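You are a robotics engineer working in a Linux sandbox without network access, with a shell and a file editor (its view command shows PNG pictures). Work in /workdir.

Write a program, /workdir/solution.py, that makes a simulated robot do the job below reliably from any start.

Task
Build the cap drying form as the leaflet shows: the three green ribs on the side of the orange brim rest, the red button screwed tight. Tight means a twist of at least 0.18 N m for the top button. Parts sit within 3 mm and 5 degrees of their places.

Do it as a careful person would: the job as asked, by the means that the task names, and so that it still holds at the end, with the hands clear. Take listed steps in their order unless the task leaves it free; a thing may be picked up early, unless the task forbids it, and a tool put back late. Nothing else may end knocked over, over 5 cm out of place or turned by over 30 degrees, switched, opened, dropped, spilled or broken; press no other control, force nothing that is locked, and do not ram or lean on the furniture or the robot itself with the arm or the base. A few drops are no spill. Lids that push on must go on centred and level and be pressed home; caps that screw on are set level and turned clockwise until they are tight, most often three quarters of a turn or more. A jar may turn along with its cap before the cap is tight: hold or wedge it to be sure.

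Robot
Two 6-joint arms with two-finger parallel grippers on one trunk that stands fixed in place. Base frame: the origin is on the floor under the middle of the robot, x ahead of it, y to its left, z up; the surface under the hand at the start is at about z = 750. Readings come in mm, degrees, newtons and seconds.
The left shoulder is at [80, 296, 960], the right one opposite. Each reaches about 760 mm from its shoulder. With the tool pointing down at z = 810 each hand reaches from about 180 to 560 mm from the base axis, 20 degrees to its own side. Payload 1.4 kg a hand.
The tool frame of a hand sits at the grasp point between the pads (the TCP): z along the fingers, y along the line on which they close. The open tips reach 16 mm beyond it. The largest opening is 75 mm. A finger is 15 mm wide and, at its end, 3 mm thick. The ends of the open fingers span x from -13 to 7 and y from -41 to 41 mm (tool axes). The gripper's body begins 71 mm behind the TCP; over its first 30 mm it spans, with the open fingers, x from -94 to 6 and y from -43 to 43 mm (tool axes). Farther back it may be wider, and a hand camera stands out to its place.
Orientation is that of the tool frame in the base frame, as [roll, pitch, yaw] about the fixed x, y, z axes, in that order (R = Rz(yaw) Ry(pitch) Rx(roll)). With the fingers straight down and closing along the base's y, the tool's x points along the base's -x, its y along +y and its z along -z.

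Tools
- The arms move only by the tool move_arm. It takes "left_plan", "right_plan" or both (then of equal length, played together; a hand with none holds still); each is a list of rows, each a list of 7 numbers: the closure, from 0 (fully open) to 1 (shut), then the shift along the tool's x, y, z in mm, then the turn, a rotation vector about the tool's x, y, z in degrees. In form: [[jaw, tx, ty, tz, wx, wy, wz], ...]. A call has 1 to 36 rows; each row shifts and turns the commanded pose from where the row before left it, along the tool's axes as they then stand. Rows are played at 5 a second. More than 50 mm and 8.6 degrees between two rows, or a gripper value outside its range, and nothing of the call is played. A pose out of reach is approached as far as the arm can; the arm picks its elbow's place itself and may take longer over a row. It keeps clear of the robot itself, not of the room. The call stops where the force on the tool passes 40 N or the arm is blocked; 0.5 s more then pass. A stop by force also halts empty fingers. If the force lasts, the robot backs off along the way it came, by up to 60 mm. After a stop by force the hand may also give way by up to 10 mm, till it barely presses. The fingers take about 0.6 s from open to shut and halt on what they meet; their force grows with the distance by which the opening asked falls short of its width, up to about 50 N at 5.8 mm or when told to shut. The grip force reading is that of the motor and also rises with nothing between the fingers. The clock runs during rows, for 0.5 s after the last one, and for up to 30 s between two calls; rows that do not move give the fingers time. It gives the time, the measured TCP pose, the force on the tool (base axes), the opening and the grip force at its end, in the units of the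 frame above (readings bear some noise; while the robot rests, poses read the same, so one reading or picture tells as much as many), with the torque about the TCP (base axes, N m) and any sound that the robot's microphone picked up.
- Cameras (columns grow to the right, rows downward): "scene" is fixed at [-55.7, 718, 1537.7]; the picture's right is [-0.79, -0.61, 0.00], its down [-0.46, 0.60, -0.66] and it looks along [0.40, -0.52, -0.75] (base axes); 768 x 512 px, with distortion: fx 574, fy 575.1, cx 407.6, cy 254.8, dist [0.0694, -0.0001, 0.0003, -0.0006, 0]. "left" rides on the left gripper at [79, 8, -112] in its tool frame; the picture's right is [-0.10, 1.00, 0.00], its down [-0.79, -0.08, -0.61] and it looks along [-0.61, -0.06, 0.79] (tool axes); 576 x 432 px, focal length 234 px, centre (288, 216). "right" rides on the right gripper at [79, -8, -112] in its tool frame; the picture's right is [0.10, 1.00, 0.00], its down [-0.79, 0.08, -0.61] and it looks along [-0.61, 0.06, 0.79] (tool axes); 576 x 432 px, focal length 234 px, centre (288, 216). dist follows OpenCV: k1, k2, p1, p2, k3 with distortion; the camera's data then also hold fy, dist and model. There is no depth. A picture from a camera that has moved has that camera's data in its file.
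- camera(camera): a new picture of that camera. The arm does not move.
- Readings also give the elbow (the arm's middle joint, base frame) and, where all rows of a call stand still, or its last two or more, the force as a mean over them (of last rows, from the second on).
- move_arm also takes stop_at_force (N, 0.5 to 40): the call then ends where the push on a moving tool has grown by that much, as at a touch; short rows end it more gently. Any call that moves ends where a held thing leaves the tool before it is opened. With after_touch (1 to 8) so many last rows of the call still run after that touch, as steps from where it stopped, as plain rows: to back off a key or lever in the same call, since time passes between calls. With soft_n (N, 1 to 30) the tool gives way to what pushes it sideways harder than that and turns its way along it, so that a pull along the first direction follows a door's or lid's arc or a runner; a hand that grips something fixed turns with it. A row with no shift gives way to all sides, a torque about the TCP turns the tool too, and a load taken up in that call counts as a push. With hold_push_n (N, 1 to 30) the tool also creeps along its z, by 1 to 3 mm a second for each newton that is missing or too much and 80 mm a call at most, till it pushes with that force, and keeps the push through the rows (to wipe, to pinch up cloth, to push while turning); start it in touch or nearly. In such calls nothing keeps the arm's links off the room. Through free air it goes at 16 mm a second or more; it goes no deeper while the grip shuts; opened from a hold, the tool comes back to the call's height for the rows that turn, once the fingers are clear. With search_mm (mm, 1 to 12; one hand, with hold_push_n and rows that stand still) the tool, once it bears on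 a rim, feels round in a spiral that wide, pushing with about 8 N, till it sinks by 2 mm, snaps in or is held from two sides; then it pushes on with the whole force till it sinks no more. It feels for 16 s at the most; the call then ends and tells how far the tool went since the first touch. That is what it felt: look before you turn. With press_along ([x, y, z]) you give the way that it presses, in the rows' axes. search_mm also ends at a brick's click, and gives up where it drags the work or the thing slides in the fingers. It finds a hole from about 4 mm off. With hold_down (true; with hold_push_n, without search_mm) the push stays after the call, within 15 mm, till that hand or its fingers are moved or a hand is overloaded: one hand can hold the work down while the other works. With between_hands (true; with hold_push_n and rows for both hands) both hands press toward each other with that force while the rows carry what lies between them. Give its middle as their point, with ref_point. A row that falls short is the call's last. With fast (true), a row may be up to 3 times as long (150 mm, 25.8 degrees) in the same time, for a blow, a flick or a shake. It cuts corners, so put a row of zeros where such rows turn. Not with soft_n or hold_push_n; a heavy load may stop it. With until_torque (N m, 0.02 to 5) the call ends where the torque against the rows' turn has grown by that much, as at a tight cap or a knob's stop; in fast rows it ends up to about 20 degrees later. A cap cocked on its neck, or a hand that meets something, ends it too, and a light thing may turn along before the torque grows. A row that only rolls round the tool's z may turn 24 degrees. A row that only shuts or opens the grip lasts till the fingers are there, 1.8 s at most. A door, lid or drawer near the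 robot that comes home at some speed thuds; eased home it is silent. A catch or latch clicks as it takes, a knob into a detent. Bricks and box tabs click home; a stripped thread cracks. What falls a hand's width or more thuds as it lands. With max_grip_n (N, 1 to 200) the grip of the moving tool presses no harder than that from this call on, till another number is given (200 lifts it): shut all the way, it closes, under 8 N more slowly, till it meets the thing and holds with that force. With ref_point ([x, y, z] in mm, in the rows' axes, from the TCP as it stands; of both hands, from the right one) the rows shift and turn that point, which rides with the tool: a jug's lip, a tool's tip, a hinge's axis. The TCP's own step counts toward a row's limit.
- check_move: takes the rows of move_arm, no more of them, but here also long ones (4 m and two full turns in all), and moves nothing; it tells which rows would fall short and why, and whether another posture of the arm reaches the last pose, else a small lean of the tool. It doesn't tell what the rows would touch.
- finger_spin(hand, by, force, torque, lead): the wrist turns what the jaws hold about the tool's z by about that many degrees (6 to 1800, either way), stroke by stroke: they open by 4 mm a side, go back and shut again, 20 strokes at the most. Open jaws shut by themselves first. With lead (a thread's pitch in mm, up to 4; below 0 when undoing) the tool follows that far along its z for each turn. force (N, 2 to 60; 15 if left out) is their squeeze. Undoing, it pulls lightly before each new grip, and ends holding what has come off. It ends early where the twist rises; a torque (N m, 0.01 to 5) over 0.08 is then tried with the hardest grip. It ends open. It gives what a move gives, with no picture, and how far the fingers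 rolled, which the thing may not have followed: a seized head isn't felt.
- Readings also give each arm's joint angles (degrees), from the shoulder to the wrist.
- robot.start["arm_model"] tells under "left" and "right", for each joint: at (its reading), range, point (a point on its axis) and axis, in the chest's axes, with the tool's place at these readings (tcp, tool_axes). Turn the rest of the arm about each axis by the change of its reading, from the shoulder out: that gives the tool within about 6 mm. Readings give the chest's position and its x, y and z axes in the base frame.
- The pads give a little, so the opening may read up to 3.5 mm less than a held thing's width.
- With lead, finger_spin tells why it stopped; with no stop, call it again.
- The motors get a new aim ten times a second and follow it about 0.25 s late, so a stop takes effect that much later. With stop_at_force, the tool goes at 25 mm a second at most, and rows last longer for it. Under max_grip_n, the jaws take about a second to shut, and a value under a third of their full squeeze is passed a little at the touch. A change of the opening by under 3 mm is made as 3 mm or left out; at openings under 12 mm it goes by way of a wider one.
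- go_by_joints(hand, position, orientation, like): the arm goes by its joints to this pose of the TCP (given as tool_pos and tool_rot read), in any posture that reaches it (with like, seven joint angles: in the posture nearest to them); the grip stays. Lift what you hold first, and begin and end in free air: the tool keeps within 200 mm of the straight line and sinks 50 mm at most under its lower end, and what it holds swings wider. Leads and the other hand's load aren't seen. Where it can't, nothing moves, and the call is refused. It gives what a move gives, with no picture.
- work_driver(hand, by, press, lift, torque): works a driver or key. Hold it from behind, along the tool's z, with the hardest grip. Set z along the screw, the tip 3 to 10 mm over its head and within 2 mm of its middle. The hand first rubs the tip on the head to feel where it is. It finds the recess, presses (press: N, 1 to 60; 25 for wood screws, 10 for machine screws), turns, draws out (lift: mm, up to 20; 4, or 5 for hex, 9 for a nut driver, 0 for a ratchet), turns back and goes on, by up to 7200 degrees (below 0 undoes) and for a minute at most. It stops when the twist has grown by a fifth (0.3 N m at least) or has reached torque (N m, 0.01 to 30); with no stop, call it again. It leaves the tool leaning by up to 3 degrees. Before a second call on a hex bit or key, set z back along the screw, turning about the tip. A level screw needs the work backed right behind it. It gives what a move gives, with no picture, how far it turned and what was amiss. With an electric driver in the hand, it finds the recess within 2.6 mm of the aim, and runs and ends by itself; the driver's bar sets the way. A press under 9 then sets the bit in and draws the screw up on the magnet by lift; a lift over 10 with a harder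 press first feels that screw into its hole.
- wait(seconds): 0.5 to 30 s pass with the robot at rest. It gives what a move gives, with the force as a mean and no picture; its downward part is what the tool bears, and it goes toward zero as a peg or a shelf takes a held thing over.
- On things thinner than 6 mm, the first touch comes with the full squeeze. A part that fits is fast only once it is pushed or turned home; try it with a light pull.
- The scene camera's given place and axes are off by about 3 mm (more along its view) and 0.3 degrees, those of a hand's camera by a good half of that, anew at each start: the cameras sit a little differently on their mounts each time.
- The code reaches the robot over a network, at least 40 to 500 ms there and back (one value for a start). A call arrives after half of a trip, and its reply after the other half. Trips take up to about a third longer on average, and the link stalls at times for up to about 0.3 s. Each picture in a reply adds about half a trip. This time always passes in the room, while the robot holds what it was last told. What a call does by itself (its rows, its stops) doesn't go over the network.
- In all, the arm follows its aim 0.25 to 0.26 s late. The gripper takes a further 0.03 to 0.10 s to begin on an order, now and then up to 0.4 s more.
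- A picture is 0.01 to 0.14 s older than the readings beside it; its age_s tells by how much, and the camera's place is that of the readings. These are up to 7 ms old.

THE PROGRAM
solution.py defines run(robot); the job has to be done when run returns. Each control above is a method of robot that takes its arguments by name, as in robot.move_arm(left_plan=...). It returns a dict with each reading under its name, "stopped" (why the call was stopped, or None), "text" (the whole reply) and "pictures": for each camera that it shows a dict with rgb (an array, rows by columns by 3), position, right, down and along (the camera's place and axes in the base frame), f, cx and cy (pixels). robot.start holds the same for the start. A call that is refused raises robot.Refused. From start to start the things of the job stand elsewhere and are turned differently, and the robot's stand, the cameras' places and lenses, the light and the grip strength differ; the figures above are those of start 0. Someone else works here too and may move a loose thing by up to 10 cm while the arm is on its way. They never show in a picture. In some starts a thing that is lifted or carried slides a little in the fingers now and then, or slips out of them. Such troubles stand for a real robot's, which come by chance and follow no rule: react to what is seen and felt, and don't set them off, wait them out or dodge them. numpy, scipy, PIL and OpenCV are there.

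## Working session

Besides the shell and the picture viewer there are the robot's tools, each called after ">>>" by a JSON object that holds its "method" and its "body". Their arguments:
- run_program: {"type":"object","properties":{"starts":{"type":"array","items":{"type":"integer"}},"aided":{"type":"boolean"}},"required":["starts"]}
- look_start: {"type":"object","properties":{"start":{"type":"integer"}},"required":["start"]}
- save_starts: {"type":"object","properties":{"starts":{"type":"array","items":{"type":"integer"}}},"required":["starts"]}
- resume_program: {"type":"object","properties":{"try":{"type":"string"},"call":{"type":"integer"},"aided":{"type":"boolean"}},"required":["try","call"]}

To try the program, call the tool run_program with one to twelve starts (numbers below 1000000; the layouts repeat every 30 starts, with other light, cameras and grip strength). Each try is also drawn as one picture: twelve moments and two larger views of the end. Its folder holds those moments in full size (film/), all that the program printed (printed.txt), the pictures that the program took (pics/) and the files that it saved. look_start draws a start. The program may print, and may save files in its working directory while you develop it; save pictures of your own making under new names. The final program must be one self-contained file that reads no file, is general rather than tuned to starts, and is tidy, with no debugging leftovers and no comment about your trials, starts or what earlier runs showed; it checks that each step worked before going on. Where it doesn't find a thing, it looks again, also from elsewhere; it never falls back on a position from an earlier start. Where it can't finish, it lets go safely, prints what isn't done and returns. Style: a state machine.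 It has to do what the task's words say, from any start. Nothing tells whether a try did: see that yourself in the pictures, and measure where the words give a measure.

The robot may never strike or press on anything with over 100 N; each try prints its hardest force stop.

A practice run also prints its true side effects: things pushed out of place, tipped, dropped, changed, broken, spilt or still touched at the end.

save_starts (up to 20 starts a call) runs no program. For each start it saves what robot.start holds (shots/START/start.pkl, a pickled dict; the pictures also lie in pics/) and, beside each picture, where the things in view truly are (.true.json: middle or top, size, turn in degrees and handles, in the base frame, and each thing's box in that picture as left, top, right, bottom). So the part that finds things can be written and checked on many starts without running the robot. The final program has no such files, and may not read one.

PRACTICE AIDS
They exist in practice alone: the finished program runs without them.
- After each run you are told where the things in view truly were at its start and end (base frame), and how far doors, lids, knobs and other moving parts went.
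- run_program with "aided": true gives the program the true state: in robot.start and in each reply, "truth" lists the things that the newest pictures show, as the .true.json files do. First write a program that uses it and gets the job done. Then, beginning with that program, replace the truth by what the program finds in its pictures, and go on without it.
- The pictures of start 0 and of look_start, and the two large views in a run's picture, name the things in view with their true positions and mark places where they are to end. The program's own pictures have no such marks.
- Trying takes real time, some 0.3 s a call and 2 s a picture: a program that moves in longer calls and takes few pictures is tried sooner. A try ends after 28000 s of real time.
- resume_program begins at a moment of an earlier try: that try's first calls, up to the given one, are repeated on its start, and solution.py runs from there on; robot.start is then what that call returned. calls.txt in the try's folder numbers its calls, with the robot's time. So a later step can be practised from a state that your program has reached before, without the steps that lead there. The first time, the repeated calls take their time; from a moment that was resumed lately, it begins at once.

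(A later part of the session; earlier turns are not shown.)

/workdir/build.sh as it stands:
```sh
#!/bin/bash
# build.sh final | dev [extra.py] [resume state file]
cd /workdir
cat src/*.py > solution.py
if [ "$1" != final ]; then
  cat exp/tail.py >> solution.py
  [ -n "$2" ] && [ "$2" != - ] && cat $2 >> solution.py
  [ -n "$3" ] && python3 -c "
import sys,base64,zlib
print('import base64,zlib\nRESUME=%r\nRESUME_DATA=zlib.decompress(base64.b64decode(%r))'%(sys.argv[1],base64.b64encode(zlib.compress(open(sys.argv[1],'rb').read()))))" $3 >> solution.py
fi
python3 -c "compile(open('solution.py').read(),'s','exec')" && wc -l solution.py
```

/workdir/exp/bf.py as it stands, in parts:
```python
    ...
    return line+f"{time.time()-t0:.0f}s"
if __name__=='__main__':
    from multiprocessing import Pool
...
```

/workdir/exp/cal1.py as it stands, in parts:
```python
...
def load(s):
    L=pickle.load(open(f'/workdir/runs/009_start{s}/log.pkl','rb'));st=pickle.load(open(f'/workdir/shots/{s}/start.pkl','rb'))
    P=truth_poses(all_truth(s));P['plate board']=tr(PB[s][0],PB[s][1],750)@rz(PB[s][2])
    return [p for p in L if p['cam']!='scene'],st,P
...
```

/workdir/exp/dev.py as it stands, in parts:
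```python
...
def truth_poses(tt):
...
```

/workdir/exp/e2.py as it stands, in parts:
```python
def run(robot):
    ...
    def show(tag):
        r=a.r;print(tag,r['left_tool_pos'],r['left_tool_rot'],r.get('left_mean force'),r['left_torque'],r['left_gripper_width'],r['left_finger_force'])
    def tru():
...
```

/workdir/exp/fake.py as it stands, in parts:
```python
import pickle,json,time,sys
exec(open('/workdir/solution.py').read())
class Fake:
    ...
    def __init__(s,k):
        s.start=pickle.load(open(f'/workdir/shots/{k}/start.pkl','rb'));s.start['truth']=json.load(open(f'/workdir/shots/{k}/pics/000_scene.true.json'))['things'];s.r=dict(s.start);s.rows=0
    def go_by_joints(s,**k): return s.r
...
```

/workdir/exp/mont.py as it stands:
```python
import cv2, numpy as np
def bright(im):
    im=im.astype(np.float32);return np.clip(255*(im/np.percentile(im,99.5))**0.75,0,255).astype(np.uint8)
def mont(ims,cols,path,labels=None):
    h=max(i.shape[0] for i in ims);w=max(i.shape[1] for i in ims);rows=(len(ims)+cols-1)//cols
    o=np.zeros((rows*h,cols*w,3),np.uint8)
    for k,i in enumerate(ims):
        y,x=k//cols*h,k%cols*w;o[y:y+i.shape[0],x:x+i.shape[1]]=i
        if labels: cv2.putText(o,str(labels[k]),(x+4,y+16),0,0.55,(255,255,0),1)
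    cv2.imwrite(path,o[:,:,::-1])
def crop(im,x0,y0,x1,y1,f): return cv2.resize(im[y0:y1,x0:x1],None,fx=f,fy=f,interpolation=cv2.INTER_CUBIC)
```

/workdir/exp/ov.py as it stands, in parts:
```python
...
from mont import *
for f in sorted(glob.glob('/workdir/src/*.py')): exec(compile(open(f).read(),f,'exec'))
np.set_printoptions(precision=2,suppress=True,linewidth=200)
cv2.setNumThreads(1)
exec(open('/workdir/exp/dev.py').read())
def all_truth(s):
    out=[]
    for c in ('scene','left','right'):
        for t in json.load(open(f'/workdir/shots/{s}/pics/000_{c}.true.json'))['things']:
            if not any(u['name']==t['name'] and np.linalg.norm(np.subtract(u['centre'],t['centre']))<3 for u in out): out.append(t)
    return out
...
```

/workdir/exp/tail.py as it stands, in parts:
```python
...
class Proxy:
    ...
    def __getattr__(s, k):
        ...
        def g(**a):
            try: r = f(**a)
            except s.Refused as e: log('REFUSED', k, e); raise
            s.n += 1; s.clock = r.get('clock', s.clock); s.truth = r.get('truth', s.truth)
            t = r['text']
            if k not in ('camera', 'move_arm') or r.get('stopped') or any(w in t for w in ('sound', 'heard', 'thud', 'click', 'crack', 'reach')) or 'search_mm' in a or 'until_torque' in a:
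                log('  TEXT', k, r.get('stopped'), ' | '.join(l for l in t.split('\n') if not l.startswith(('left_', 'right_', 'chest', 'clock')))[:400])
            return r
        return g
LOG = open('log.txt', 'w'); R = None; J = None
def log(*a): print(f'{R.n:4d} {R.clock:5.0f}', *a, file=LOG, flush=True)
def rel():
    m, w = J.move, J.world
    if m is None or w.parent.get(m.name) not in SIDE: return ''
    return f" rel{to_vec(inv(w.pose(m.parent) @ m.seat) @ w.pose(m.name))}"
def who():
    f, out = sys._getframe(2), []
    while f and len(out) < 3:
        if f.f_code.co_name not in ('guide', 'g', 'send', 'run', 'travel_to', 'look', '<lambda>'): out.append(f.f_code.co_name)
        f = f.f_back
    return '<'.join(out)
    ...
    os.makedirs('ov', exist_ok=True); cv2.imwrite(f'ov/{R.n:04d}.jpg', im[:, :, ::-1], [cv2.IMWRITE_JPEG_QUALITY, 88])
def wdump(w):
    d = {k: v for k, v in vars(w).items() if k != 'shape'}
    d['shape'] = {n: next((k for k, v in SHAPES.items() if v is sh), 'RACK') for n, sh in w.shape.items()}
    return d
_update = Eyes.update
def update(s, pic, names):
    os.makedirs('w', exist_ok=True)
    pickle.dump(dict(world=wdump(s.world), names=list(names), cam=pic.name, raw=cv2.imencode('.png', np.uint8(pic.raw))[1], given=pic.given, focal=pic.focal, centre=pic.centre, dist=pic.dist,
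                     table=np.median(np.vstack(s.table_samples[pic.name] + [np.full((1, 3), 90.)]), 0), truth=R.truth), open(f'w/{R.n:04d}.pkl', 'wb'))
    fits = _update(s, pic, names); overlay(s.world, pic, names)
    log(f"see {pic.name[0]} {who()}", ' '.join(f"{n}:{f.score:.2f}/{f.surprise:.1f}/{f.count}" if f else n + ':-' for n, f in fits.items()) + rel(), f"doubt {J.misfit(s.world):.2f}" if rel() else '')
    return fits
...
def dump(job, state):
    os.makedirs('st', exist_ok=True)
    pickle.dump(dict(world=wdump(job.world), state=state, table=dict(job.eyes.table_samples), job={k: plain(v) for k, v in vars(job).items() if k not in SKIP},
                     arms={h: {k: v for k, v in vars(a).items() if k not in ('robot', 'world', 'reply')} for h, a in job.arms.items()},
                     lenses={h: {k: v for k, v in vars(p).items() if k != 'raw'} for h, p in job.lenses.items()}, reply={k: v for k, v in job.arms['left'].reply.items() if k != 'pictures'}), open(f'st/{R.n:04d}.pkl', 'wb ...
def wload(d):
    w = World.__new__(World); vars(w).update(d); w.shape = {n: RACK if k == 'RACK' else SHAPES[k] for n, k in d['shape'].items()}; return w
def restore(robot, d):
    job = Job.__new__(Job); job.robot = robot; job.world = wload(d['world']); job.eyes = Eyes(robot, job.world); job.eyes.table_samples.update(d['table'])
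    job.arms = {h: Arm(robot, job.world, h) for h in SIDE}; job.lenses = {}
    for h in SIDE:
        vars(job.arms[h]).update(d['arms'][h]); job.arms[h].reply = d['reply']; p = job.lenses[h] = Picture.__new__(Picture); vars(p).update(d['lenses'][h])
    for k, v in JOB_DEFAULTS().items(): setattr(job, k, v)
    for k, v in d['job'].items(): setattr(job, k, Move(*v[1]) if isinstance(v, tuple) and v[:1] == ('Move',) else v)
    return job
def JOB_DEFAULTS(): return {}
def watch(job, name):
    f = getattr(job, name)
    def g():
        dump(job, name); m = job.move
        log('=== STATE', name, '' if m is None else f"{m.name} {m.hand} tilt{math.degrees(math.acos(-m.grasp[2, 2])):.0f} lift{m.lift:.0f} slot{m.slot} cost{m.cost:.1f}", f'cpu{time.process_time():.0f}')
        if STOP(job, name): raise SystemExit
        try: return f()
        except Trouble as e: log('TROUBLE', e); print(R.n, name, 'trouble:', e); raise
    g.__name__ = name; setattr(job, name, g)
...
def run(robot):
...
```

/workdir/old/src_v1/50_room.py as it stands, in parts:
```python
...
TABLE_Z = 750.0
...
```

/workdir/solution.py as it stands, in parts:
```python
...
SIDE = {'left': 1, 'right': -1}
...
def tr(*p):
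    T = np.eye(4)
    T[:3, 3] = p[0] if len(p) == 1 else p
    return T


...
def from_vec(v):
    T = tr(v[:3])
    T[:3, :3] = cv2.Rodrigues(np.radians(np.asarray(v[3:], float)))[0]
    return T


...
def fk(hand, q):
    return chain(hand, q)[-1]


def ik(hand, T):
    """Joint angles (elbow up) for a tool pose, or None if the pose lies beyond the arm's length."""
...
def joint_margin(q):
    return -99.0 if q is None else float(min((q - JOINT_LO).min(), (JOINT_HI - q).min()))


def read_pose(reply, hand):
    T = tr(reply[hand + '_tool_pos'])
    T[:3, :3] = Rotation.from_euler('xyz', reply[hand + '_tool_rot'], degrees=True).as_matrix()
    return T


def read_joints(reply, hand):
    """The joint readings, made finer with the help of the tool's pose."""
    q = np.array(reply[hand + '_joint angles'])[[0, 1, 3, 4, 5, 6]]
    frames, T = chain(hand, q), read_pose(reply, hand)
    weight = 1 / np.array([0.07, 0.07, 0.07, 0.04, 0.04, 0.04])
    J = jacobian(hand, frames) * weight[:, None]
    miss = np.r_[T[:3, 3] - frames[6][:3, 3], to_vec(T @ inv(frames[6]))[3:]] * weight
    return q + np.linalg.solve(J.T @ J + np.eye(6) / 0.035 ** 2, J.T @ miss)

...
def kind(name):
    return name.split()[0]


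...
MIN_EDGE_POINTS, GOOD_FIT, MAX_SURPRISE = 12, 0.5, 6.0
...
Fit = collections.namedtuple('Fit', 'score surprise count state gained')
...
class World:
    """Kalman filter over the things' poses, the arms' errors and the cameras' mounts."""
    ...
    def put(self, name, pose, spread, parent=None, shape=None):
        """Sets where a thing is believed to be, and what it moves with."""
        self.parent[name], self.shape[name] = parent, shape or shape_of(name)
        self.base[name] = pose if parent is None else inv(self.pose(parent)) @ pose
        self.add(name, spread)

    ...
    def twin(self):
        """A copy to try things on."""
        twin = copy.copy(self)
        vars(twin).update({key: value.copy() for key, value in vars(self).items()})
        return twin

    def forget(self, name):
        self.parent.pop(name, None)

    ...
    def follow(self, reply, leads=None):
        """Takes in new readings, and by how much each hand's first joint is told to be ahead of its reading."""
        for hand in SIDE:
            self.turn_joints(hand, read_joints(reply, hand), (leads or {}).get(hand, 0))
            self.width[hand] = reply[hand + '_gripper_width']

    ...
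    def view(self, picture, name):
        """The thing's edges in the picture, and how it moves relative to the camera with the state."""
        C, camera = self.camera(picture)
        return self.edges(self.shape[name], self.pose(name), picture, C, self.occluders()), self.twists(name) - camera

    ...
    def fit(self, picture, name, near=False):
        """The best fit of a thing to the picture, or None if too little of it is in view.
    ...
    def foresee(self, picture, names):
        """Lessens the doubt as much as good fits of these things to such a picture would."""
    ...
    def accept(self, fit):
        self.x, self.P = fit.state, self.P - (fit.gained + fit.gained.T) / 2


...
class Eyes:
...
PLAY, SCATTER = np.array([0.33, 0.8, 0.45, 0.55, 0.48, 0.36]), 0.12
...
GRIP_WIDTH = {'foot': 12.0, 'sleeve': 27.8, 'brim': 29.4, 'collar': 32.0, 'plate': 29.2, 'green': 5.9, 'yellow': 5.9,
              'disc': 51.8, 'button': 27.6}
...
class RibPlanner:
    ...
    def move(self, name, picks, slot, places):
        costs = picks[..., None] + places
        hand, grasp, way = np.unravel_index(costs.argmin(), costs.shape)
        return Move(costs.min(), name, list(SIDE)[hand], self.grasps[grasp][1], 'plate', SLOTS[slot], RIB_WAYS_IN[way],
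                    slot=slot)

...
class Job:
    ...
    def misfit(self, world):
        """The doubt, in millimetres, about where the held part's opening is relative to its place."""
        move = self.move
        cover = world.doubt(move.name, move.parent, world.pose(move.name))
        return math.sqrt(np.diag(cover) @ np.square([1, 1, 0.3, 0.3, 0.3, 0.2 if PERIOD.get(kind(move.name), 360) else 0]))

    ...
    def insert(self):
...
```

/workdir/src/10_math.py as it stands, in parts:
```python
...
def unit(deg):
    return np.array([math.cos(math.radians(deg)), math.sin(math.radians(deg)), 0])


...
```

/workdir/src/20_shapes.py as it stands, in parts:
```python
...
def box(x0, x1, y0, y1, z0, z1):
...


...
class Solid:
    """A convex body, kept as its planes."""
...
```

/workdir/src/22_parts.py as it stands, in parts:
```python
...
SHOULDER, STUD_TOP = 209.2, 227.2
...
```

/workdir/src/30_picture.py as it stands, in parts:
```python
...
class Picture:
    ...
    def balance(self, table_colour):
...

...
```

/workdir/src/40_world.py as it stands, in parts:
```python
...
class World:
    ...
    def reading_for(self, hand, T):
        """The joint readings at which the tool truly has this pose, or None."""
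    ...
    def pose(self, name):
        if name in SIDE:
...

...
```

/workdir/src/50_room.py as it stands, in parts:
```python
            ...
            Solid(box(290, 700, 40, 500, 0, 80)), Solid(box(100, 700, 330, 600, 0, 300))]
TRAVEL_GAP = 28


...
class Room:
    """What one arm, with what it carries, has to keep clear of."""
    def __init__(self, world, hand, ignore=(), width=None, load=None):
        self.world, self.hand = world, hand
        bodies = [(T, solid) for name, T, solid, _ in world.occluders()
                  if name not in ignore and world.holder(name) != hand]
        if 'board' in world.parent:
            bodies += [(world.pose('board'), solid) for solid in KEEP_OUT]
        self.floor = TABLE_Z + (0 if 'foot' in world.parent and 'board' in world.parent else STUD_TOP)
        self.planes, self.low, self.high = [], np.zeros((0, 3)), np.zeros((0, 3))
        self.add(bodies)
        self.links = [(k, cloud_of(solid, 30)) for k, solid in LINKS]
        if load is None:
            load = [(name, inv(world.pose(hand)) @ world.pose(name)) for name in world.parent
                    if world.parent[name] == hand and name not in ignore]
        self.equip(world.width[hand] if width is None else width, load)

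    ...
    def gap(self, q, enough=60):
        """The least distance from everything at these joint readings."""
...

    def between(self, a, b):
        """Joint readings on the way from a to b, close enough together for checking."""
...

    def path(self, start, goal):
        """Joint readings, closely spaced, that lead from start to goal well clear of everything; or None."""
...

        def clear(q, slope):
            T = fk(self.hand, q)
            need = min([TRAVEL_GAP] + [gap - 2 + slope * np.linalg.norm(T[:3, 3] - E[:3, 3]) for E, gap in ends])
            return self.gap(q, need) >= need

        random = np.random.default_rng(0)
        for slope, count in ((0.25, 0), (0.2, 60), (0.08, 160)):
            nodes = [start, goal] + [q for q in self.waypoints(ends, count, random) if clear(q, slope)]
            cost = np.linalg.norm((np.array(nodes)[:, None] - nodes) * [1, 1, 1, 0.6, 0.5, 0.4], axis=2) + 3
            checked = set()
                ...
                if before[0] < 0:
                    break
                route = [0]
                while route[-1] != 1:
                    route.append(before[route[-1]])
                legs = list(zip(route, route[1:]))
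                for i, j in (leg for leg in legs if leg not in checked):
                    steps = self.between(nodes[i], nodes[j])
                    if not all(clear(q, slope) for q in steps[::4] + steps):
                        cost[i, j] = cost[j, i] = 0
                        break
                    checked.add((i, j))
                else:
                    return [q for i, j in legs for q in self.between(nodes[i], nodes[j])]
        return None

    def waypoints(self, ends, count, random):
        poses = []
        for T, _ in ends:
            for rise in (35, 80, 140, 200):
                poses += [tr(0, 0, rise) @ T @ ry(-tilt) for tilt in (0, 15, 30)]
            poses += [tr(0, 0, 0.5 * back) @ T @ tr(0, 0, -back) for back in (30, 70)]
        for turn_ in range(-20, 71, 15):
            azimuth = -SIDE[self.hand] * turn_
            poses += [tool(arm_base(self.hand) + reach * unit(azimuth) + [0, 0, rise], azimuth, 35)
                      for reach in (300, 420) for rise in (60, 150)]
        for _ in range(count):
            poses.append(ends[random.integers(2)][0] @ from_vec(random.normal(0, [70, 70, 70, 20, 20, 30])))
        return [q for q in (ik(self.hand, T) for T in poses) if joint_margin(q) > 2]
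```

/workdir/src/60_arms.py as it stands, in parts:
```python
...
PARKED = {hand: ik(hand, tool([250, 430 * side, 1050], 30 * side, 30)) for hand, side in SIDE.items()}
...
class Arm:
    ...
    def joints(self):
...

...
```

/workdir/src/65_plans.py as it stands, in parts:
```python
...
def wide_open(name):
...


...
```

```bash
cd /workdir; sed -i 's/for k, v in vars(job).items() if k not in SKIP}/for k, v in vars(job).items() if k not in SKIP and k not in STATES}/' exp/tail.py
cat > exp/smoke.py <<'E'
# kinematic dry run of solution.py (dev build) with ideal eyes
import sys,os,json,pickle,time
src=open('/workdir/solution.py').read()
exec(compile(src,'solution.py','exec').co_consts and compile(src.replace("open('log.txt', 'w')","None"),'solution.py','exec'))
exec(open('/workdir/exp/dev.py').read())
def all_truth(s):
    out=[]
    for c in ('scene','left','right'):
        for t in json.load(open(f'/workdir/shots/{s}/pics/000_{c}.true.json'))['things']:
            if not any(u['name']==t['name'] and np.linalg.norm(np.subtract(u['centre'],t['centre']))<3 for u in out): out.append(t)
    return out
class Fake:
    class Refused(Exception): pass
    def __init__(s,k):
        s.start=pickle.load(open(f'/workdir/shots/{k}/start.pkl','rb'));s.q={h:read_joints(s.start,h) for h in SIDE};s.T={h:fk(h,s.q[h]) for h in SIDE};s.w={h:75. for h in SIDE};s.t=0;s.tw=0
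    def reply(s):
        r=dict(clock=s.t,stopped=None,text='')
        for h in SIDE:
            T=fk(h,s.q[h]);r.update({h+'_tool_pos':T[:3,3].tolist(),h+'_tool_rot':Rotation.from_matrix(T[:3,:3]).as_euler('xyz',degrees=True).tolist(),h+'_joint angles':np.insert(s.q[h],2,0).tolist(),h+'_force':[0.,0,0],h+'_torque':[0.,0,0],h+'_gripper_width':s.w[h],h+'_finger_force':0.})
        return r
    def go(s,h):
        a=ik(h,s.T[h]);assert joint_margin(a)>-.5,('reach',a);s.q[h]=np.clip(s.q[h],a-PLAY,a+PLAY)
    def move_arm(s,left_plan=None,right_plan=None,**o):
        for h,p in(('left',left_plan),('right',right_plan)):
            for row in p or []:
                assert np.linalg.norm(row[1:4])<=50 and np.linalg.norm(row[4:])<=8.6 and 0<=row[0]<=1,row
                s.T[h]=s.T[h]@from_vec(np.array(row[1:]));s.go(h);s.w[h]=75*(1-row[0]) if row[0]<1 else GRIP_WIDTH[kind(J.move.name) if J.move else 'foot']-.5;s.t+=.2
        s.t+=.8;r=s.reply()
        if 'until_torque' in o:
            s.tw+=1
            if s.tw>4: r['stopped']='torque'
        return r
    def go_by_joints(s,hand,position,orientation):
        s.T[hand]=tr(position);s.T[hand][:3,:3]=Rotation.from_euler('xyz',orientation,degrees=True).as_matrix();s.go(hand);return s.reply()
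    def camera(s,camera): s.t+=.4;return dict(pictures={camera:s.start['pictures'][camera]},text='')
    def wait(s,seconds): s.t+=seconds;return s.reply()
def ideal(s,pic,name,near=False):
    e,G=s.view(pic,name)
    if len(e.index)<MIN_EDGE_POINTS: return None
    t=s.twin();t.foresee(pic,[name]);return Fit(.9,0,len(e.index),s.x.copy(),s.P-t.P)
World.fit=ideal
def isearch(s,pic,name,rests,spread,shape=None):
    w=s.world;w.put(name,TP[name],np.array(spread)*.3,shape=shape);f=w.fit(pic,name)
    if f is None or f.count<20: w.forget(name);return None
    w.accept(f);return f
Eyes.search=isearch
def overlay(*a): pass
def one(k):
    global TP,LOG
    d=f'/tmp/smoke/{k}';os.makedirs(d,exist_ok=True);os.chdir(d);LOG=open('log.txt','w');TP=truth_poses(all_truth(k));print(k,end=': ');run(Fake(k));sys.stdout.flush()
def upd(s,pic,names):
    fits=_update(s,pic,names);log(f"see {pic.name[0]} {who()}",' '.join(f"{n}:{f.count}" if f else n+':-' for n,f in fits.items()),f"doubt {J.misfit(s.world):.2f}" if rel() else '');return fits
Eyes.update=upd
if __name__=='__main__':
    from multiprocessing import Pool
    with Pool(2,maxtasksperchild=1) as p: p.map(one,[int(a) for a in sys.argv[1:]] or range(30),1)
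E
./build.sh dev; export OMP_NUM_THREADS=1 OPENBLAS_NUM_THREADS=1; time python3 exp/smoke.py 0 1 5 13; tail -20 /tmp/smoke/0/log.txt | cut -c1-220
```

```text
1889 solution.py
0: 4 begin trouble: no free way for the left arm
EXC Trouble('no free way for the left arm')
end at call 4 clock 2.4000000000000004 cpu 0
1: 4 begin trouble: no free way for the left arm
EXC Trouble('no free way for the left arm')
end at call 4 clock 2.4000000000000004 cpu 0
13: 4 begin trouble: no free way for the left arm
EXC Trouble('no free way for the left arm')
end at call 4 clock 2.4000000000000004 cpu 0
5: 6 survey trouble: not found: board, foot, plate, brim, sleeve, disc, collar, button
EXC Trouble('not found: board, foot, plate, brim, sleeve, disc, collar, button')
end at call 6 clock 14.599999999999985 cpu 0
   0     0 === STATE begin  cpu0
   1     1 l begin<one<mapstar n1 tcp[ 305.  240. 1061.] lag[ 0.  -0.8  0.   0.   0.  -0. ] F[0. 0. 0.] w75.0 
   2     1   TEXT go_by_joints None 
   3     2 r begin<one<mapstar n1 tcp[ 263.  -46. 1043.] lag[ 0.  -0.8  0.   0.   0.   0. ] F[0. 0. 0.] w75.0 
   4     2   TEXT go_by_joints None 
   4     2 TROUBLE no free way for the left arm
   4     2 Traceback (most recent call last):
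  File "solution.py", line 1885, in run
  File "solution.py", line 1543, in run
  File "solution.py", line 1872, in g
  File "solution.py", line 1552, in begin
  File "solution.py", line 1283, in park
  File "solution.py", line 1266, in travel
Trouble: no free way for the left arm

   4     2 END
real	0m1.384s
user	0m1.822s
sys	0m0.086s
```

```bash
cd /workdir; python3 - <<'E'
p='/workdir/src/50_room.py';s=open(p).read()
s=s.replace('''        self.floor = TABLE_Z + (0 if 'foot' in world.parent and 'board' in world.parent else STUD_TOP)
        self.planes,''','''        if 'board' not in world.parent or 'foot' not in world.parent:
            bodies.append((np.eye(4), UNKNOWN))
        self.floor = TABLE_Z
        self.planes,''')
s=s.replace("TRAVEL_GAP = 28\n","UNKNOWN = Solid(box(230, 900, -600, 900, TABLE_Z, TABLE_Z + STUD_TOP))\nTRAVEL_GAP = 28\n")
open(p,'w').write(s)
E
./build.sh dev; export OMP_NUM_THREADS=1 OPENBLAS_NUM_THREADS=1; time python3 exp/smoke.py 0 1 5 13; head -70 /tmp/smoke/0/log.txt | cut -c1-200
```

```text
1892 solution.py
0: 92 pick trouble: no free way for the left arm
EXC Trouble('no free way for the left arm')
end at call 92 clock 158.59999999999988 cpu 7
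1: end at call 149 clock 266.7999999999965 cpu 11
5: 60 pick trouble: no free way for the left arm
EXC Trouble('no free way for the left arm')
end at call 60 clock 102.00000000000053 cpu 4
13: end at call 162 clock 293.7999999999954 cpu 11
   0     0 === STATE begin  cpu0
   1     1 l begin<one<mapstar n1 tcp[ 305.  240. 1061.] lag[ 0.  -0.8  0.   0.   0.  -0. ] F[0. 0. 0.] w75.0 
   2     1   TEXT go_by_joints None 
   3     2 r begin<one<mapstar n1 tcp[ 263.  -46. 1043.] lag[ 0.  -0.8  0.   0.   0.   0. ] F[0. 0. 0.] w75.0 
   4     2   TEXT go_by_joints None 
   5     5 l travel<park<begin n8 tcp[ 249.  429. 1048.] lag[-0.33 -0.8   0.45 -0.55 -0.48 -0.36] F[0. 0. 0.] w75.0 
   6     9 r travel<park<begin n16 tcp[ 249. -429. 1048.] lag[-0.33 -0.8   0.45 -0.55 -0.48 -0.36] F[0. 0. 0.] w75.0 
   6     9 === STATE survey  cpu0
   7    13 r travel<survey<one n15 tcp[ 372. -101. 1037.] lag[ 0.33  0.8  -0.45  0.55  0.48  0.36] F[0. 0. 0.] w75.0 
   8    13 see r survey<one<mapstar  
   9    15 r travel<survey<one n6 tcp[429.  15. 986.] lag[ 0.33  0.8  -0.45 -0.55  0.48 -0.36] F[0. 0. 0.] w75.0 
  10    15 see r survey<one<mapstar board:330 foot:176 plate:148 brim:104 sleeve:59 disc:52 collar:37 button:- 
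  11    21 r travel<park<survey n23 tcp[ 249. -429. 1048.] lag[-0.33 -0.8   0.45  0.55 -0.48 -0.36] F[0. 0. 0.] w75.0 
  12    24 l travel<survey<one n11 tcp[359. 221. 985.] lag[ 0.33  0.8   0.45 -0.55  0.48  0.36] F[0. 0. 0.] w75.0 
  13    24 see l survey<one<mapstar board:522 foot:163 plate:180 brim:- sleeve:40 disc:44 collar:27 button:14 
  13    24 === STATE place_foot  cpu1
  14    25 l jaws<place_foot<one n2 tcp[359. 221. 985.] lag[ 0.33  0.8   0.45 -0.55  0.48  0.36] F[0. 0. 0.] w54.99999999999999 
  15    28 l travel<place_foot<one n7 tcp[396. 267. 968.] lag[-0.33  0.8   0.45 -0.55 -0.48 -0.36] F[0. 0. 0.] w54.99999999999999 
  16    28 see l read_post<place_foot<one foot:215 
  17    29 l travel<place_foot<one n3 tcp[402. 264. 960.] lag[ 0.33  0.8  -0.45 -0.55  0.48  0.36] F[0. 0. 0.] w54.99999999999999 
  18    29 see l place_foot<one<mapstar foot:217 
  19    32 l slide<place_foot<one n5 tcp[416. 262. 939.] lag[-0.33  0.8   0.45 -0.55 -0.48 -0.36] F[0. 0. 0.] w54.99999999999999 
  20    32 see l place_foot<one<mapstar foot:220 
  21    34 l slide<place_foot<one n4 tcp[430. 265. 919.] lag[-0.33  0.8   0.45 -0.55 -0.48 -0.36] F[0. 0. 0.] w54.99999999999999 
  22    34 see l place_foot<one<mapstar foot:207 
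  23    35 l jaws<place_foot<one n2 tcp[430. 265. 919.] lag[-0.33  0.8   0.45 -0.55 -0.48 -0.36] F[0. 0. 0.] w11.5 
  24    39 l place_foot<one<mapstar n17 tcp[376. 269. 919.] lag[-0.33  0.8   0.45 -0.55 -0.48 -0.36] F[0. 0. 0.] w11.5 
  25    40 l place_foot<one<mapstar n1 tcp[376. 269. 919.] lag[-0. -0.  0.  0. -0.  0.] F[0. 0. 0.] w11.5 
  26    40 see l place_foot<one<mapstar foot:157 
  27    42 l jaws<place_foot<one n2 tcp[376. 269. 919.] lag[-0. -0.  0.  0. -0.  0.] F[0. 0. 0.] w45.0 
  28    44 l slide<withdraw<place_foot n6 tcp[332. 273. 951.] lag[ 0.   -0.8   0.45  0.55  0.    0.  ] F[0. 0. 0.] w45.0 
  29    44 see l place_foot<one<mapstar foot:226 
  29    44 === STATE plan  cpu1
  29    44 === STATE pick sleeve left tilt54 lift74 slotNone cost12.4 cpu2
  30    46 l jaws<pick<one n2 tcp[332. 273. 951.] lag[ 0.   -0.8   0.45  0.55  0.    0.  ] F[0. 0. 0.] w57.8 
  31    51 l travel<pick<one n25 tcp[529.  10. 834.] lag[ 0.33  0.8  -0.45 -0.55  0.48  0.36] F[0. 0. 0.] w57.8 
  32    51 see l pick<one<mapstar sleeve:83 
  33    53 l slide<pick<one n4 tcp[527.   8. 815.] lag[ 0.33  0.8   0.45 -0.55  0.48  0.36] F[0. 0. 0.] w57.8 
  34    53 see l pick<one<mapstar sleeve:83 
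  35    55 l slide<pick<one n3 tcp[527.   8. 796.] lag[ 0.33  0.8   0.45 -0.55  0.48  0.36] F[0. 0. 0.] w57.8 
  36    55 see l pick<one<mapstar sleeve:71 
  37    55 see l pick<one<mapstar sleeve:71 
  38    57 l jaws<pick<one n2 tcp[527.   8. 796.] lag[ 0.33  0.8   0.45 -0.55  0.48  0.36] F[0. 0. 0.] w27.3 
  39    59 l slide<pick<one n5 tcp[527.   8. 826.] lag[ 0.33 -0.8  -0.45  0.55  0.48  0.36] F[0. 0. 0.] w27.3 rel[214.56 216.18  22.    -0.    -0.   -58.4 ] 
  39    59 === STATE carry sleeve left tilt54 lift74 slotNone cost12.4 cpu3
  40    66 l travel<carry<one n29 tcp[ 374.  268. 1033.] lag[-0.33 -0.8   0.45 -0.55  0.48  0.36] F[0. 0. 0.] w27.3 rel[  1.54   0.27 229.2   -0.    -0.    -0.28] 
  41    66 see l carry<one<mapstar foot:61 sleeve:49 doubt 1.31
  41    66 === STATE align sleeve left tilt54 lift74 slotNone cost12.4 cpu3
  43    75 r travel<observe<align n39 tcp[384. 209. 996.] lag[ 0.33  0.8  -0.45 -0.55 -0.48 -0.36] F[0. 0. 0.] w75.0 rel[  1.54   0.27 229.2   -0.    -0.    -0.28] 
  44    75 see r align<one<mapstar foot:95 sleeve:60 doubt 0.36
  45    77 l slide<hover<align n2 tcp[ 374.  269. 1021.] lag[-0.33 -0.8   0.45 -0.55  0.48  0.36] F[0. 0. 0.] w27.3 rel[ -0.    0.  217.2  -0.   -0.    0. ] 
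  46    77 see l hover<align<one sleeve:49 foot:71 doubt 0.49
  47    77 see r hover<align<one sleeve:60 foot:95 doubt 0.27
  48    79 l slide<hover<align n4 tcp[ 374.  269. 1001.] lag[-0.33  0.8   0.45 -0.55  0.48  0.36] F[0. 0. 0.] w27.3 rel[ -0.    0.  197.2  -0.   -0.    0. ] 
  49    79 see l hover<align<one sleeve:49 foot:63 doubt 0.55
  50    79 see r hover<align<one sleeve:57 foot:80 doubt 0.24
  50    79 === STATE insert sleeve left tilt54 lift74 slotNone cost12.4 cpu4
  51    82 l slide<insert<one n3 tcp[374. 269. 989.] lag[-0.33  0.8   0.45 -0.55  0.48  0.36] F[0. 0. 0.] w27.3 rel[ -0.    0.  185.2  -0.   -0.    0. ] 
  51    82 === STATE lower sleeve left tilt54 lift74 slotNone cost12.4 cpu4
  53    91 r travel<park<lower n39 tcp[ 249. -429. 1048.] lag[-0.33 -0.8   0.45  0.55  0.48  0.36] F[0. 0. 0.] w75.0 rel[ -0.    0.  185.2  -0.   -0.    0. ] 
  54    93 l slide<lower<one n4 tcp[374. 269. 964.] lag[-0.33  0.8   0.45 -0.55  0.48  0.36] F[0. 0. 0.] w27.3 rel[ -0.    0.  160.2  -0.   -0.    0. ] 
  55    94 l slide<lower<one n4 tcp[374. 269. 939.] lag[-0.33  0.8   0.45 -0.55  0.48  0.36] F[0. 0. 0.] w27.3 rel[ -0.    0.  135.2  -0.   -0.    0. ] 
  56    96 l slide<lower<one n4 tcp[374. 269. 914.] lag[-0.33  0.8   0.45 -0.55  0.48  0.36] F[0. 0. 0.] w27.3 rel[ -0.    0.  110.2  -0.   -0.    0. ] 
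  57    97 l slide<lower<one n4 tcp[374. 269. 889.] lag[-0.33  0.8   0.45 -0.55  0.48  0.36] F[0. 0. 0.] w27.3 rel[-0.   0.  85.2 -0.  -0.   0. ] 
  58    99 l slide<lower<one n2 tcp[374. 269. 878.] lag[-0.33  0.8   0.45 -0.55  0.48  0.36] F[0. 0. 0.] w27.3 rel[-0.   0.  74.2 -0.  -0.   0. ] 
  58    99 === STATE release sleeve left tilt54 lift74 slotNone cost12.4 cpu4
  59   100 l jaws<release<one n2 tcp[374. 269. 878.] lag[-0.33  0.8   0.45 -0.55  0.48  0.36] F[0. 0. 0.] w43.8 rel[-0.   0.  74.2 -0.  -0.   0. ] 
  60   102 l slide<withdraw<release n5 tcp[331. 273. 888.] lag[-0.33 -0.8   0.45  0.55  0.48  0.36] F[0. 0. 0.] w43.8 
  61   102 see l release<one<mapstar foot:158 sleeve:76 
  61   102 === STATE plan sleeve left tilt54 lift74 slotNone cost12.4 cpu4
real	0m22.118s
user	0m32.515s
sys	0m0.729s
```

```bash
cd /workdir; for s in 0 5; do grep -B7 TROUBLE /tmp/smoke/$s/log.txt | cut -c1-110; done
cat > exp/ld.py <<'E'
# loads src + dev tail helpers
import sys,os,json,pickle,time,glob
sys.path.insert(0,'/workdir/exp')
from mont import *
for f in sorted(glob.glob('/workdir/src/*.py')): exec(compile(open(f).read(),f,'exec'))
_t=open('/workdir/exp/tail.py').read()
exec(_t[_t.index('def wdump'):_t.index('_update = ')]);exec(_t[_t.index('def wload'):_t.index('def watch')])
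exec(open('/workdir/exp/dev.py').read())
np.set_printoptions(precision=2,suppress=True,linewidth=200);cv2.setNumThreads(1)
class Dummy: start={}
def job_at(path):
    d=pickle.load(open(path,'rb'));return restore(Dummy,d)
def pic_at(path):
    d=pickle.load(open(path,'rb'));p=Picture.__new__(Picture);p.name=d['cam'];p.raw=np.float32(cv2.imdecode(d['raw'],1));p.size=np.array(p.raw.shape[1::-1])
    for k in('given','focal','centre','dist'): setattr(p,k,d[k])
    p.balance(d['table']);return wload(d['world']),p,d
E
cat > /tmp/a.py <<'E'
exec(open('/workdir/exp/ld.py').read())
for f in('/tmp/smoke/0/st/','/tmp/smoke/5/st/'):
    j=job_at(sorted(glob.glob(f+'*'))[-1]);w=j.world;m=j.move;w.joints['right']=PARKED['right']
    w.width['left']=wide_open(m.name)
    r=Room(w,'left');g=w.reading_for('left',tr(0,0,38)@w.pose(m.name)@m.grasp);print(m.name,w.joints['left'],r.gap(w.joints['left']),g,r.gap(g),w.pose('left')[:3,3],fk('left',g)[:3,3])
    print([round(r.gap(q)) for q in r.between(w.joints['left'],g)])
E
python3 /tmp/a.py
```

```text
  88   154 === STATE release brim left tilt48 lift45 slotNone cost10.9 cpu6
  89   155 l jaws<release<one n2 tcp[374. 269. 883.] lag[ 0.33  0.8   0.45 -0.55 -0.48 -0.36] F[0. 0. 0.] w45.
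  90   157 l slide<withdraw<release n6 tcp[341. 272. 913.] lag[ 0.33 -0.8  -0.45  0.55 -0.48 -0.36] F[0. 0. 0.
  91   157 see l release<one<mapstar foot:152 brim:140 
  91   157 === STATE plan brim left tilt48 lift45 slotNone cost10.9 cpu6
  91   157 === STATE pick collar left tilt54 lift23 slotNone cost9.2 cpu6
  92   159 l jaws<pick<one n2 tcp[341. 272. 913.] lag[ 0.33 -0.8  -0.45  0.55 -0.48 -0.36] F[0. 0. 0.] w62.0 
  92   159 TROUBLE no free way for the left arm
  57    99 l jaws<release<one n2 tcp[376. 289. 916.] lag[-0.33        0.8         0.45       -0.55       -0.47
 -6.17365977e-08 -4.77084610e-04] 
  58   100 l slide<withdraw<release n5 tcp[376. 289. 961.] lag[-0.33       -0.8        -0.45        0.55      
  59   100 see l release<one<mapstar foot:183 sleeve:60 
  59   100 === STATE plan sleeve left tilt20 lift109 slotNone cost17.0 cpu3
  59   100 === STATE pick brim left tilt48 lift45 slotNone cost11.0 cpu3
  60   102 l jaws<pick<one n2 tcp[376. 289. 961.] lag[-0.33       -0.8        -0.45        0.55       -0.47902
  60   102 TROUBLE no free way for the left arm
collar [  5.74 -28.08 151.46   8.21  90.     0.  ] 25.29964539586541 [ 24.13  41.33 103.71 -19.37  85.95  -2.95] 14.201715271011437 [341.21 272.44 913.42] [561.08  65.17 816.17]
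[23, 21, 18, 16, 13, 10, 8, 6, 4, 1, 0, -2, -2, -1, -3, 0, 2, 3, 6, 10, 16, 22, 24, 20, 21, 21, 24, 26, 27, 30, 33, 36, 33, 34, 37, 39, 39, 42, 40, 35, 30, 27, 23, 19, 16, 16, 14]
brim [  1.86   0.8  107.66  51.34  90.     0.  ] 23.999736781944705 [-53.54  12.22 143.04 -14.96  59.93 -31.42] 22.599999832484514 [375.81 288.97 961.13] [319.37 544.19 820.11]
[17, 10, 3, -3, -3, -3, -3, 5, 8, 13, 21, 29, 36, 44, 51, 51, 50, 50, 50, 50, 50, 50, 50, 49, 49, 47, 44, 40, 40, 37, 35, 32, 30, 28, 26, 24, 23]
```

```bash
cd /workdir; python3 - <<'E'
p='/workdir/src/50_room.py';s=open(p).read()
s=s.replace('''        def clear(q, slope):
            T = fk(self.hand, q)
            need = min([TRAVEL_GAP] + [gap - 2 + slope * np.linalg.norm(T[:3, 3] - E[:3, 3]) for E, gap in ends])
            return self.gap(q, need) >= need

        random = np.random.default_rng(0)
        for slope, count in ((0.25, 0), (0.2, 60), (0.08, 160)):
            nodes = [start, goal] + [q for q in self.waypoints(ends, count, random) if clear(q, slope)]
''','''        def clear(q):
            T = fk(self.hand, q)
            need = min([wanted] + [min(gap - 2, wanted / 2) + slope * np.linalg.norm(T[:3, 3] - E[:3, 3])
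                                   for E, gap in ends])
            return self.gap(q, need) >= need

        random = np.random.default_rng(0)
        for wanted, slope, count in ((TRAVEL_GAP, 0.2, 0), (20, 0.12, 60), (13, 0.05, 160)):
            nodes = [start, goal] + [q for q in self.waypoints(ends, count, random) if clear(q)]
''')
s=s.replace("clear(q, slope) for q in steps","clear(q) for q in steps")
s=s.replace('''            poses += [tr(0, 0, 0.5 * back) @ T @ tr(0, 0, -back) for back in (30, 70)]
''','''            poses += [tr(0, 0, 0.5 * back) @ T @ tr(0, 0, -back) for back in (30, 70)]
            poses += [tr(50 * unit(angle) + [0, 0, 15]) @ T for angle in range(0, 360, 90)]
''')
open(p,'w').write(s)
E
./build.sh dev; export OMP_NUM_THREADS=1 OPENBLAS_NUM_THREADS=1; time python3 exp/smoke.py 0 1 5 13 3 7 8 12 2>&1 | grep -v EXC
```

```text
1894 solution.py
1: end at call 150 clock 267.39999999999645 cpu 9
0: end at call 149 clock 265.39999999999645 cpu 11
5: end at call 148 clock 263.79999999999654 cpu 9
13: end at call 162 clock 290.9999999999956 cpu 11
7: 93 pick trouble: the collar is not where it was
end at call 93 clock 152.19999999999996 cpu 7
3: end at call 148 clock 259.3999999999968 cpu 10
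12: end at call 150 clock 263.99999999999653 cpu 11
8: end at call 160 clock 287.19999999999555 cpu 11
real	0m40.590s
user	1m17.191s
sys	0m2.347s
```

>>> {"method": "run_program", "body": {"starts": [0,1,13], "aided": true}}

```text
start 0: the program ran to its end; ended at 364 s after 206 calls; force stops 0; side effects: none; picture: runs/011_start0/film.png
truly, at the start (base frame, mm): form foot middle [432.0, 265.0, 864.0], turned 105.0 degrees; long sleeve middle [529.0, 4.0, 783.0], turned -164.0 degrees; brim rest middle [319.0, 512.0, 775.0], turned 179.0 degrees; short collar middle [564.0, 65.0, 766.0], turned -89.0 degrees; band plate middle [488.0, 508.0, 776.0], turned -91.0 degrees; crown disc middle [476.0, 112.0, 763.0], turned -1.0 degrees; green rib middle [279.0, 85.0, 811.0], turned -89.0 degrees; green rib middle [324.0, 86.0, 811.0], turned -89.0 degrees; green rib middle [369.0, 86.0, 811.0], turned -89.0 degrees; yellow rib middle [414.0, 87.0, 811.0], turned -89.0 degrees; yellow rib middle [281.0, -15.0, 811.0], turned -89.0 degrees; yellow rib middle [326.0, -14.0, 811.0], turned -89.0 degrees; yellow rib middle [371.0, -14.0, 811.0], turned -89.0 degrees; yellow rib middle [416.0, -13.0, 811.0], turned -89.0 degrees; top button middle [471.0, -49.0, 767.0], turned 110.0 degrees; rib board middle [422.0, 36.0, 760.0], turned -89.0 degrees
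truly, at the end (base frame, mm): form foot middle [372.0, 261.0, 864.0], turned 84.0 degrees; long sleeve middle [371.0, 261.0, 791.0], turned -113.0 degrees; brim rest middle [433.0, 254.0, 832.0], turned 84.0 degrees; band plate middle [372.0, 261.0, 872.0], turned -97.0 degrees; green rib middle [279.0, 85.0, 811.0], turned -89.0 degrees; green rib middle [324.0, 86.0, 811.0], turned -89.0 degrees; green rib middle [369.0, 86.0, 811.0], turned -89.0 degrees; yellow rib middle [414.0, 87.0, 811.0], turned -89.0 degrees; yellow rib middle [281.0, -15.0, 811.0], turned -89.0 degrees; yellow rib middle [326.0, -14.0, 811.0], turned -89.0 degrees; yellow rib middle [371.0, -14.0, 811.0], turned -89.0 degrees; yellow rib middle [416.0, -13.0, 811.0], turned -89.0 degrees; rib board middle [422.0, 36.0, 760.0], turned -89.0 degrees; plate board middle [419.0, 509.0, 754.0], turned -91.0 degrees; cap drying form leaflet middle [748.0, 306.0, 883.0], turned -85.0 degrees; lint roller middle [515.0, -408.0, 776.0], turned 82.0 degrees
end at call 206 clock 363.4 cpu 27

start 1: the program ran to its end; ended at 61 s after 29 calls; force stops 0; side effects: none; picture: runs/011_start1/film.png
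truly, at the start (base frame, mm): form foot middle [480.0, 56.0, 864.0], turned 16.0 degrees; long sleeve middle [592.0, -176.0, 783.0], turned 48.0 degrees; brim rest middle [335.0, 284.0, 775.0], turned -178.0 degrees; short collar middle [542.0, -251.0, 766.0], turned -96.0 degrees; band plate middle [504.0, 288.0, 776.0], turned -88.0 degrees; crown disc middle [501.0, -87.0, 763.0], turned 16.0 degrees; green rib middle [318.0, -119.0, 811.0], turned -90.0 degrees; green rib middle [363.0, -119.0, 811.0], turned -90.0 degrees; green rib middle [408.0, -119.0, 811.0], turned -90.0 degrees; yellow rib middle [453.0, -119.0, 811.0], turned -90.0 degrees; yellow rib middle [318.0, -219.0, 811.0], turned -90.0 degrees; yellow rib middle [363.0, -219.0, 811.0], turned -90.0 degrees; yellow rib middle [408.0, -219.0, 811.0], turned -90.0 degrees; yellow rib middle [453.0, -219.0, 811.0], turned -90.0 degrees; top button middle [603.0, -252.0, 767.0], turned -90.0 degrees; rib board middle [460.0, -170.0, 760.0], turned -90.0 degrees
truly, at the end (base frame, mm): form foot middle [480.0, 56.0, 864.0], turned 16.0 degrees; long sleeve middle [592.0, -176.0, 783.0], turned 48.0 degrees; brim rest middle [335.0, 284.0, 775.0], turned -178.0 degrees; short collar middle [542.0, -251.0, 766.0], turned -96.0 degrees; band plate middle [504.0, 288.0, 776.0], turned -88.0 degrees; crown disc middle [501.0, -87.0, 763.0], turned 16.0 degrees; green rib middle [318.0, -119.0, 811.0], turned -90.0 degrees; green rib middle [363.0, -119.0, 811.0], turned -90.0 degrees; green rib middle [408.0, -119.0, 811.0], turned -90.0 degrees; yellow rib middle [453.0, -119.0, 811.0], turned -90.0 degrees; yellow rib middle [318.0, -219.0, 811.0], turned -90.0 degrees; yellow rib middle [363.0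, -219.0, 811.0], turned -90.0 degrees; yellow rib middle [408.0, -219.0, 811.0], turned -90.0 degrees; yellow rib middle [453.0, -219.0, 811.0], turned -90.0 degrees; top button middle [603.0, -252.0, 767.0], turned -90.0 degrees; plate board middle [435.0, 286.0, 754.0], turned -88.0 degrees
29 survey trouble: not found: collar, button
EXC Trouble('not found: collar, button')
end at call 29 clock 60.3 cpu 10

start 13: the program ran to its end; ended at 47 s after 28 calls; force stops 0; side effects: none; picture: runs/011_start13/film.png
truly, at the start (base frame, mm): form foot middle [531.0, 240.0, 864.0], turned -178.0 degrees; long sleeve middle [513.0, 68.0, 783.0], turned -116.0 degrees; brim rest middle [334.0, 514.0, 775.0], turned 179.0 degrees; short collar middle [601.0, 49.0, 766.0], turned -91.0 degrees; band plate middle [519.0, 515.0, 776.0], turned -83.0 degrees; crown disc middle [563.0, -4.0, 763.0], turned -91.0 degrees; green rib middle [317.0, 78.0, 811.0], turned -91.0 degrees; green rib middle [362.0, 77.0, 811.0], turned -91.0 degrees; green rib middle [407.0, 77.0, 811.0], turned -91.0 degrees; yellow rib middle [452.0, 76.0, 811.0], turned -91.0 degrees; yellow rib middle [316.0, -22.0, 811.0], turned -91.0 degrees; yellow rib middle [361.0, -23.0, 811.0], turned -91.0 degrees; yellow rib middle [406.0, -23.0, 811.0], turned -91.0 degrees; yellow rib middle [451.0, -24.0, 811.0], turned -91.0 degrees; top button middle [493.0, -8.0, 767.0], turned -107.0 degrees; lint roller middle [565.0, -408.0, 776.0], turned 82.0 degrees
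truly, at the end (base frame, mm): form foot middle [537.0, 295.0, 864.0], turned 178.0 degrees; long sleeve middle [513.0, 68.0, 783.0], turned -116.0 degrees; brim rest middle [334.0, 514.0, 775.0], turned 179.0 degrees; short collar middle [601.0, 49.0, 766.0], turned -91.0 degrees; band plate middle [519.0, 515.0, 776.0], turned -83.0 degrees; crown disc middle [563.0, -4.0, 763.0], turned -91.0 degrees; green rib middle [317.0, 78.0, 811.0], turned -91.0 degrees; green rib middle [362.0, 77.0, 811.0], turned -91.0 degrees; green rib middle [407.0, 77.0, 811.0], turned -91.0 degrees; yellow rib middle [452.0, 76.0, 811.0], turned -91.0 degrees; yellow rib middle [316.0, -22.0, 811.0], turned -91.0 degrees; yellow rib middle [361.0, -23.0, 811.0], turned -91.0 degrees; yellow rib middle [406.0, -23.0, 811.0], turned -91.0 degrees; yellow rib middle [451.0, -24.0, 811.0], turned -91.0 degrees; top button middle [493.0, -8.0, 767.0], turned -107.0 degrees; cap drying form leaflet middle [786.0, 242.0, 883.0], turned -89.0 degrees
28 place_foot trouble: the post is not in the jaws
EXC Trouble('the post is not in the jaws')
end at call 28 clock 46.5 cpu 9
```

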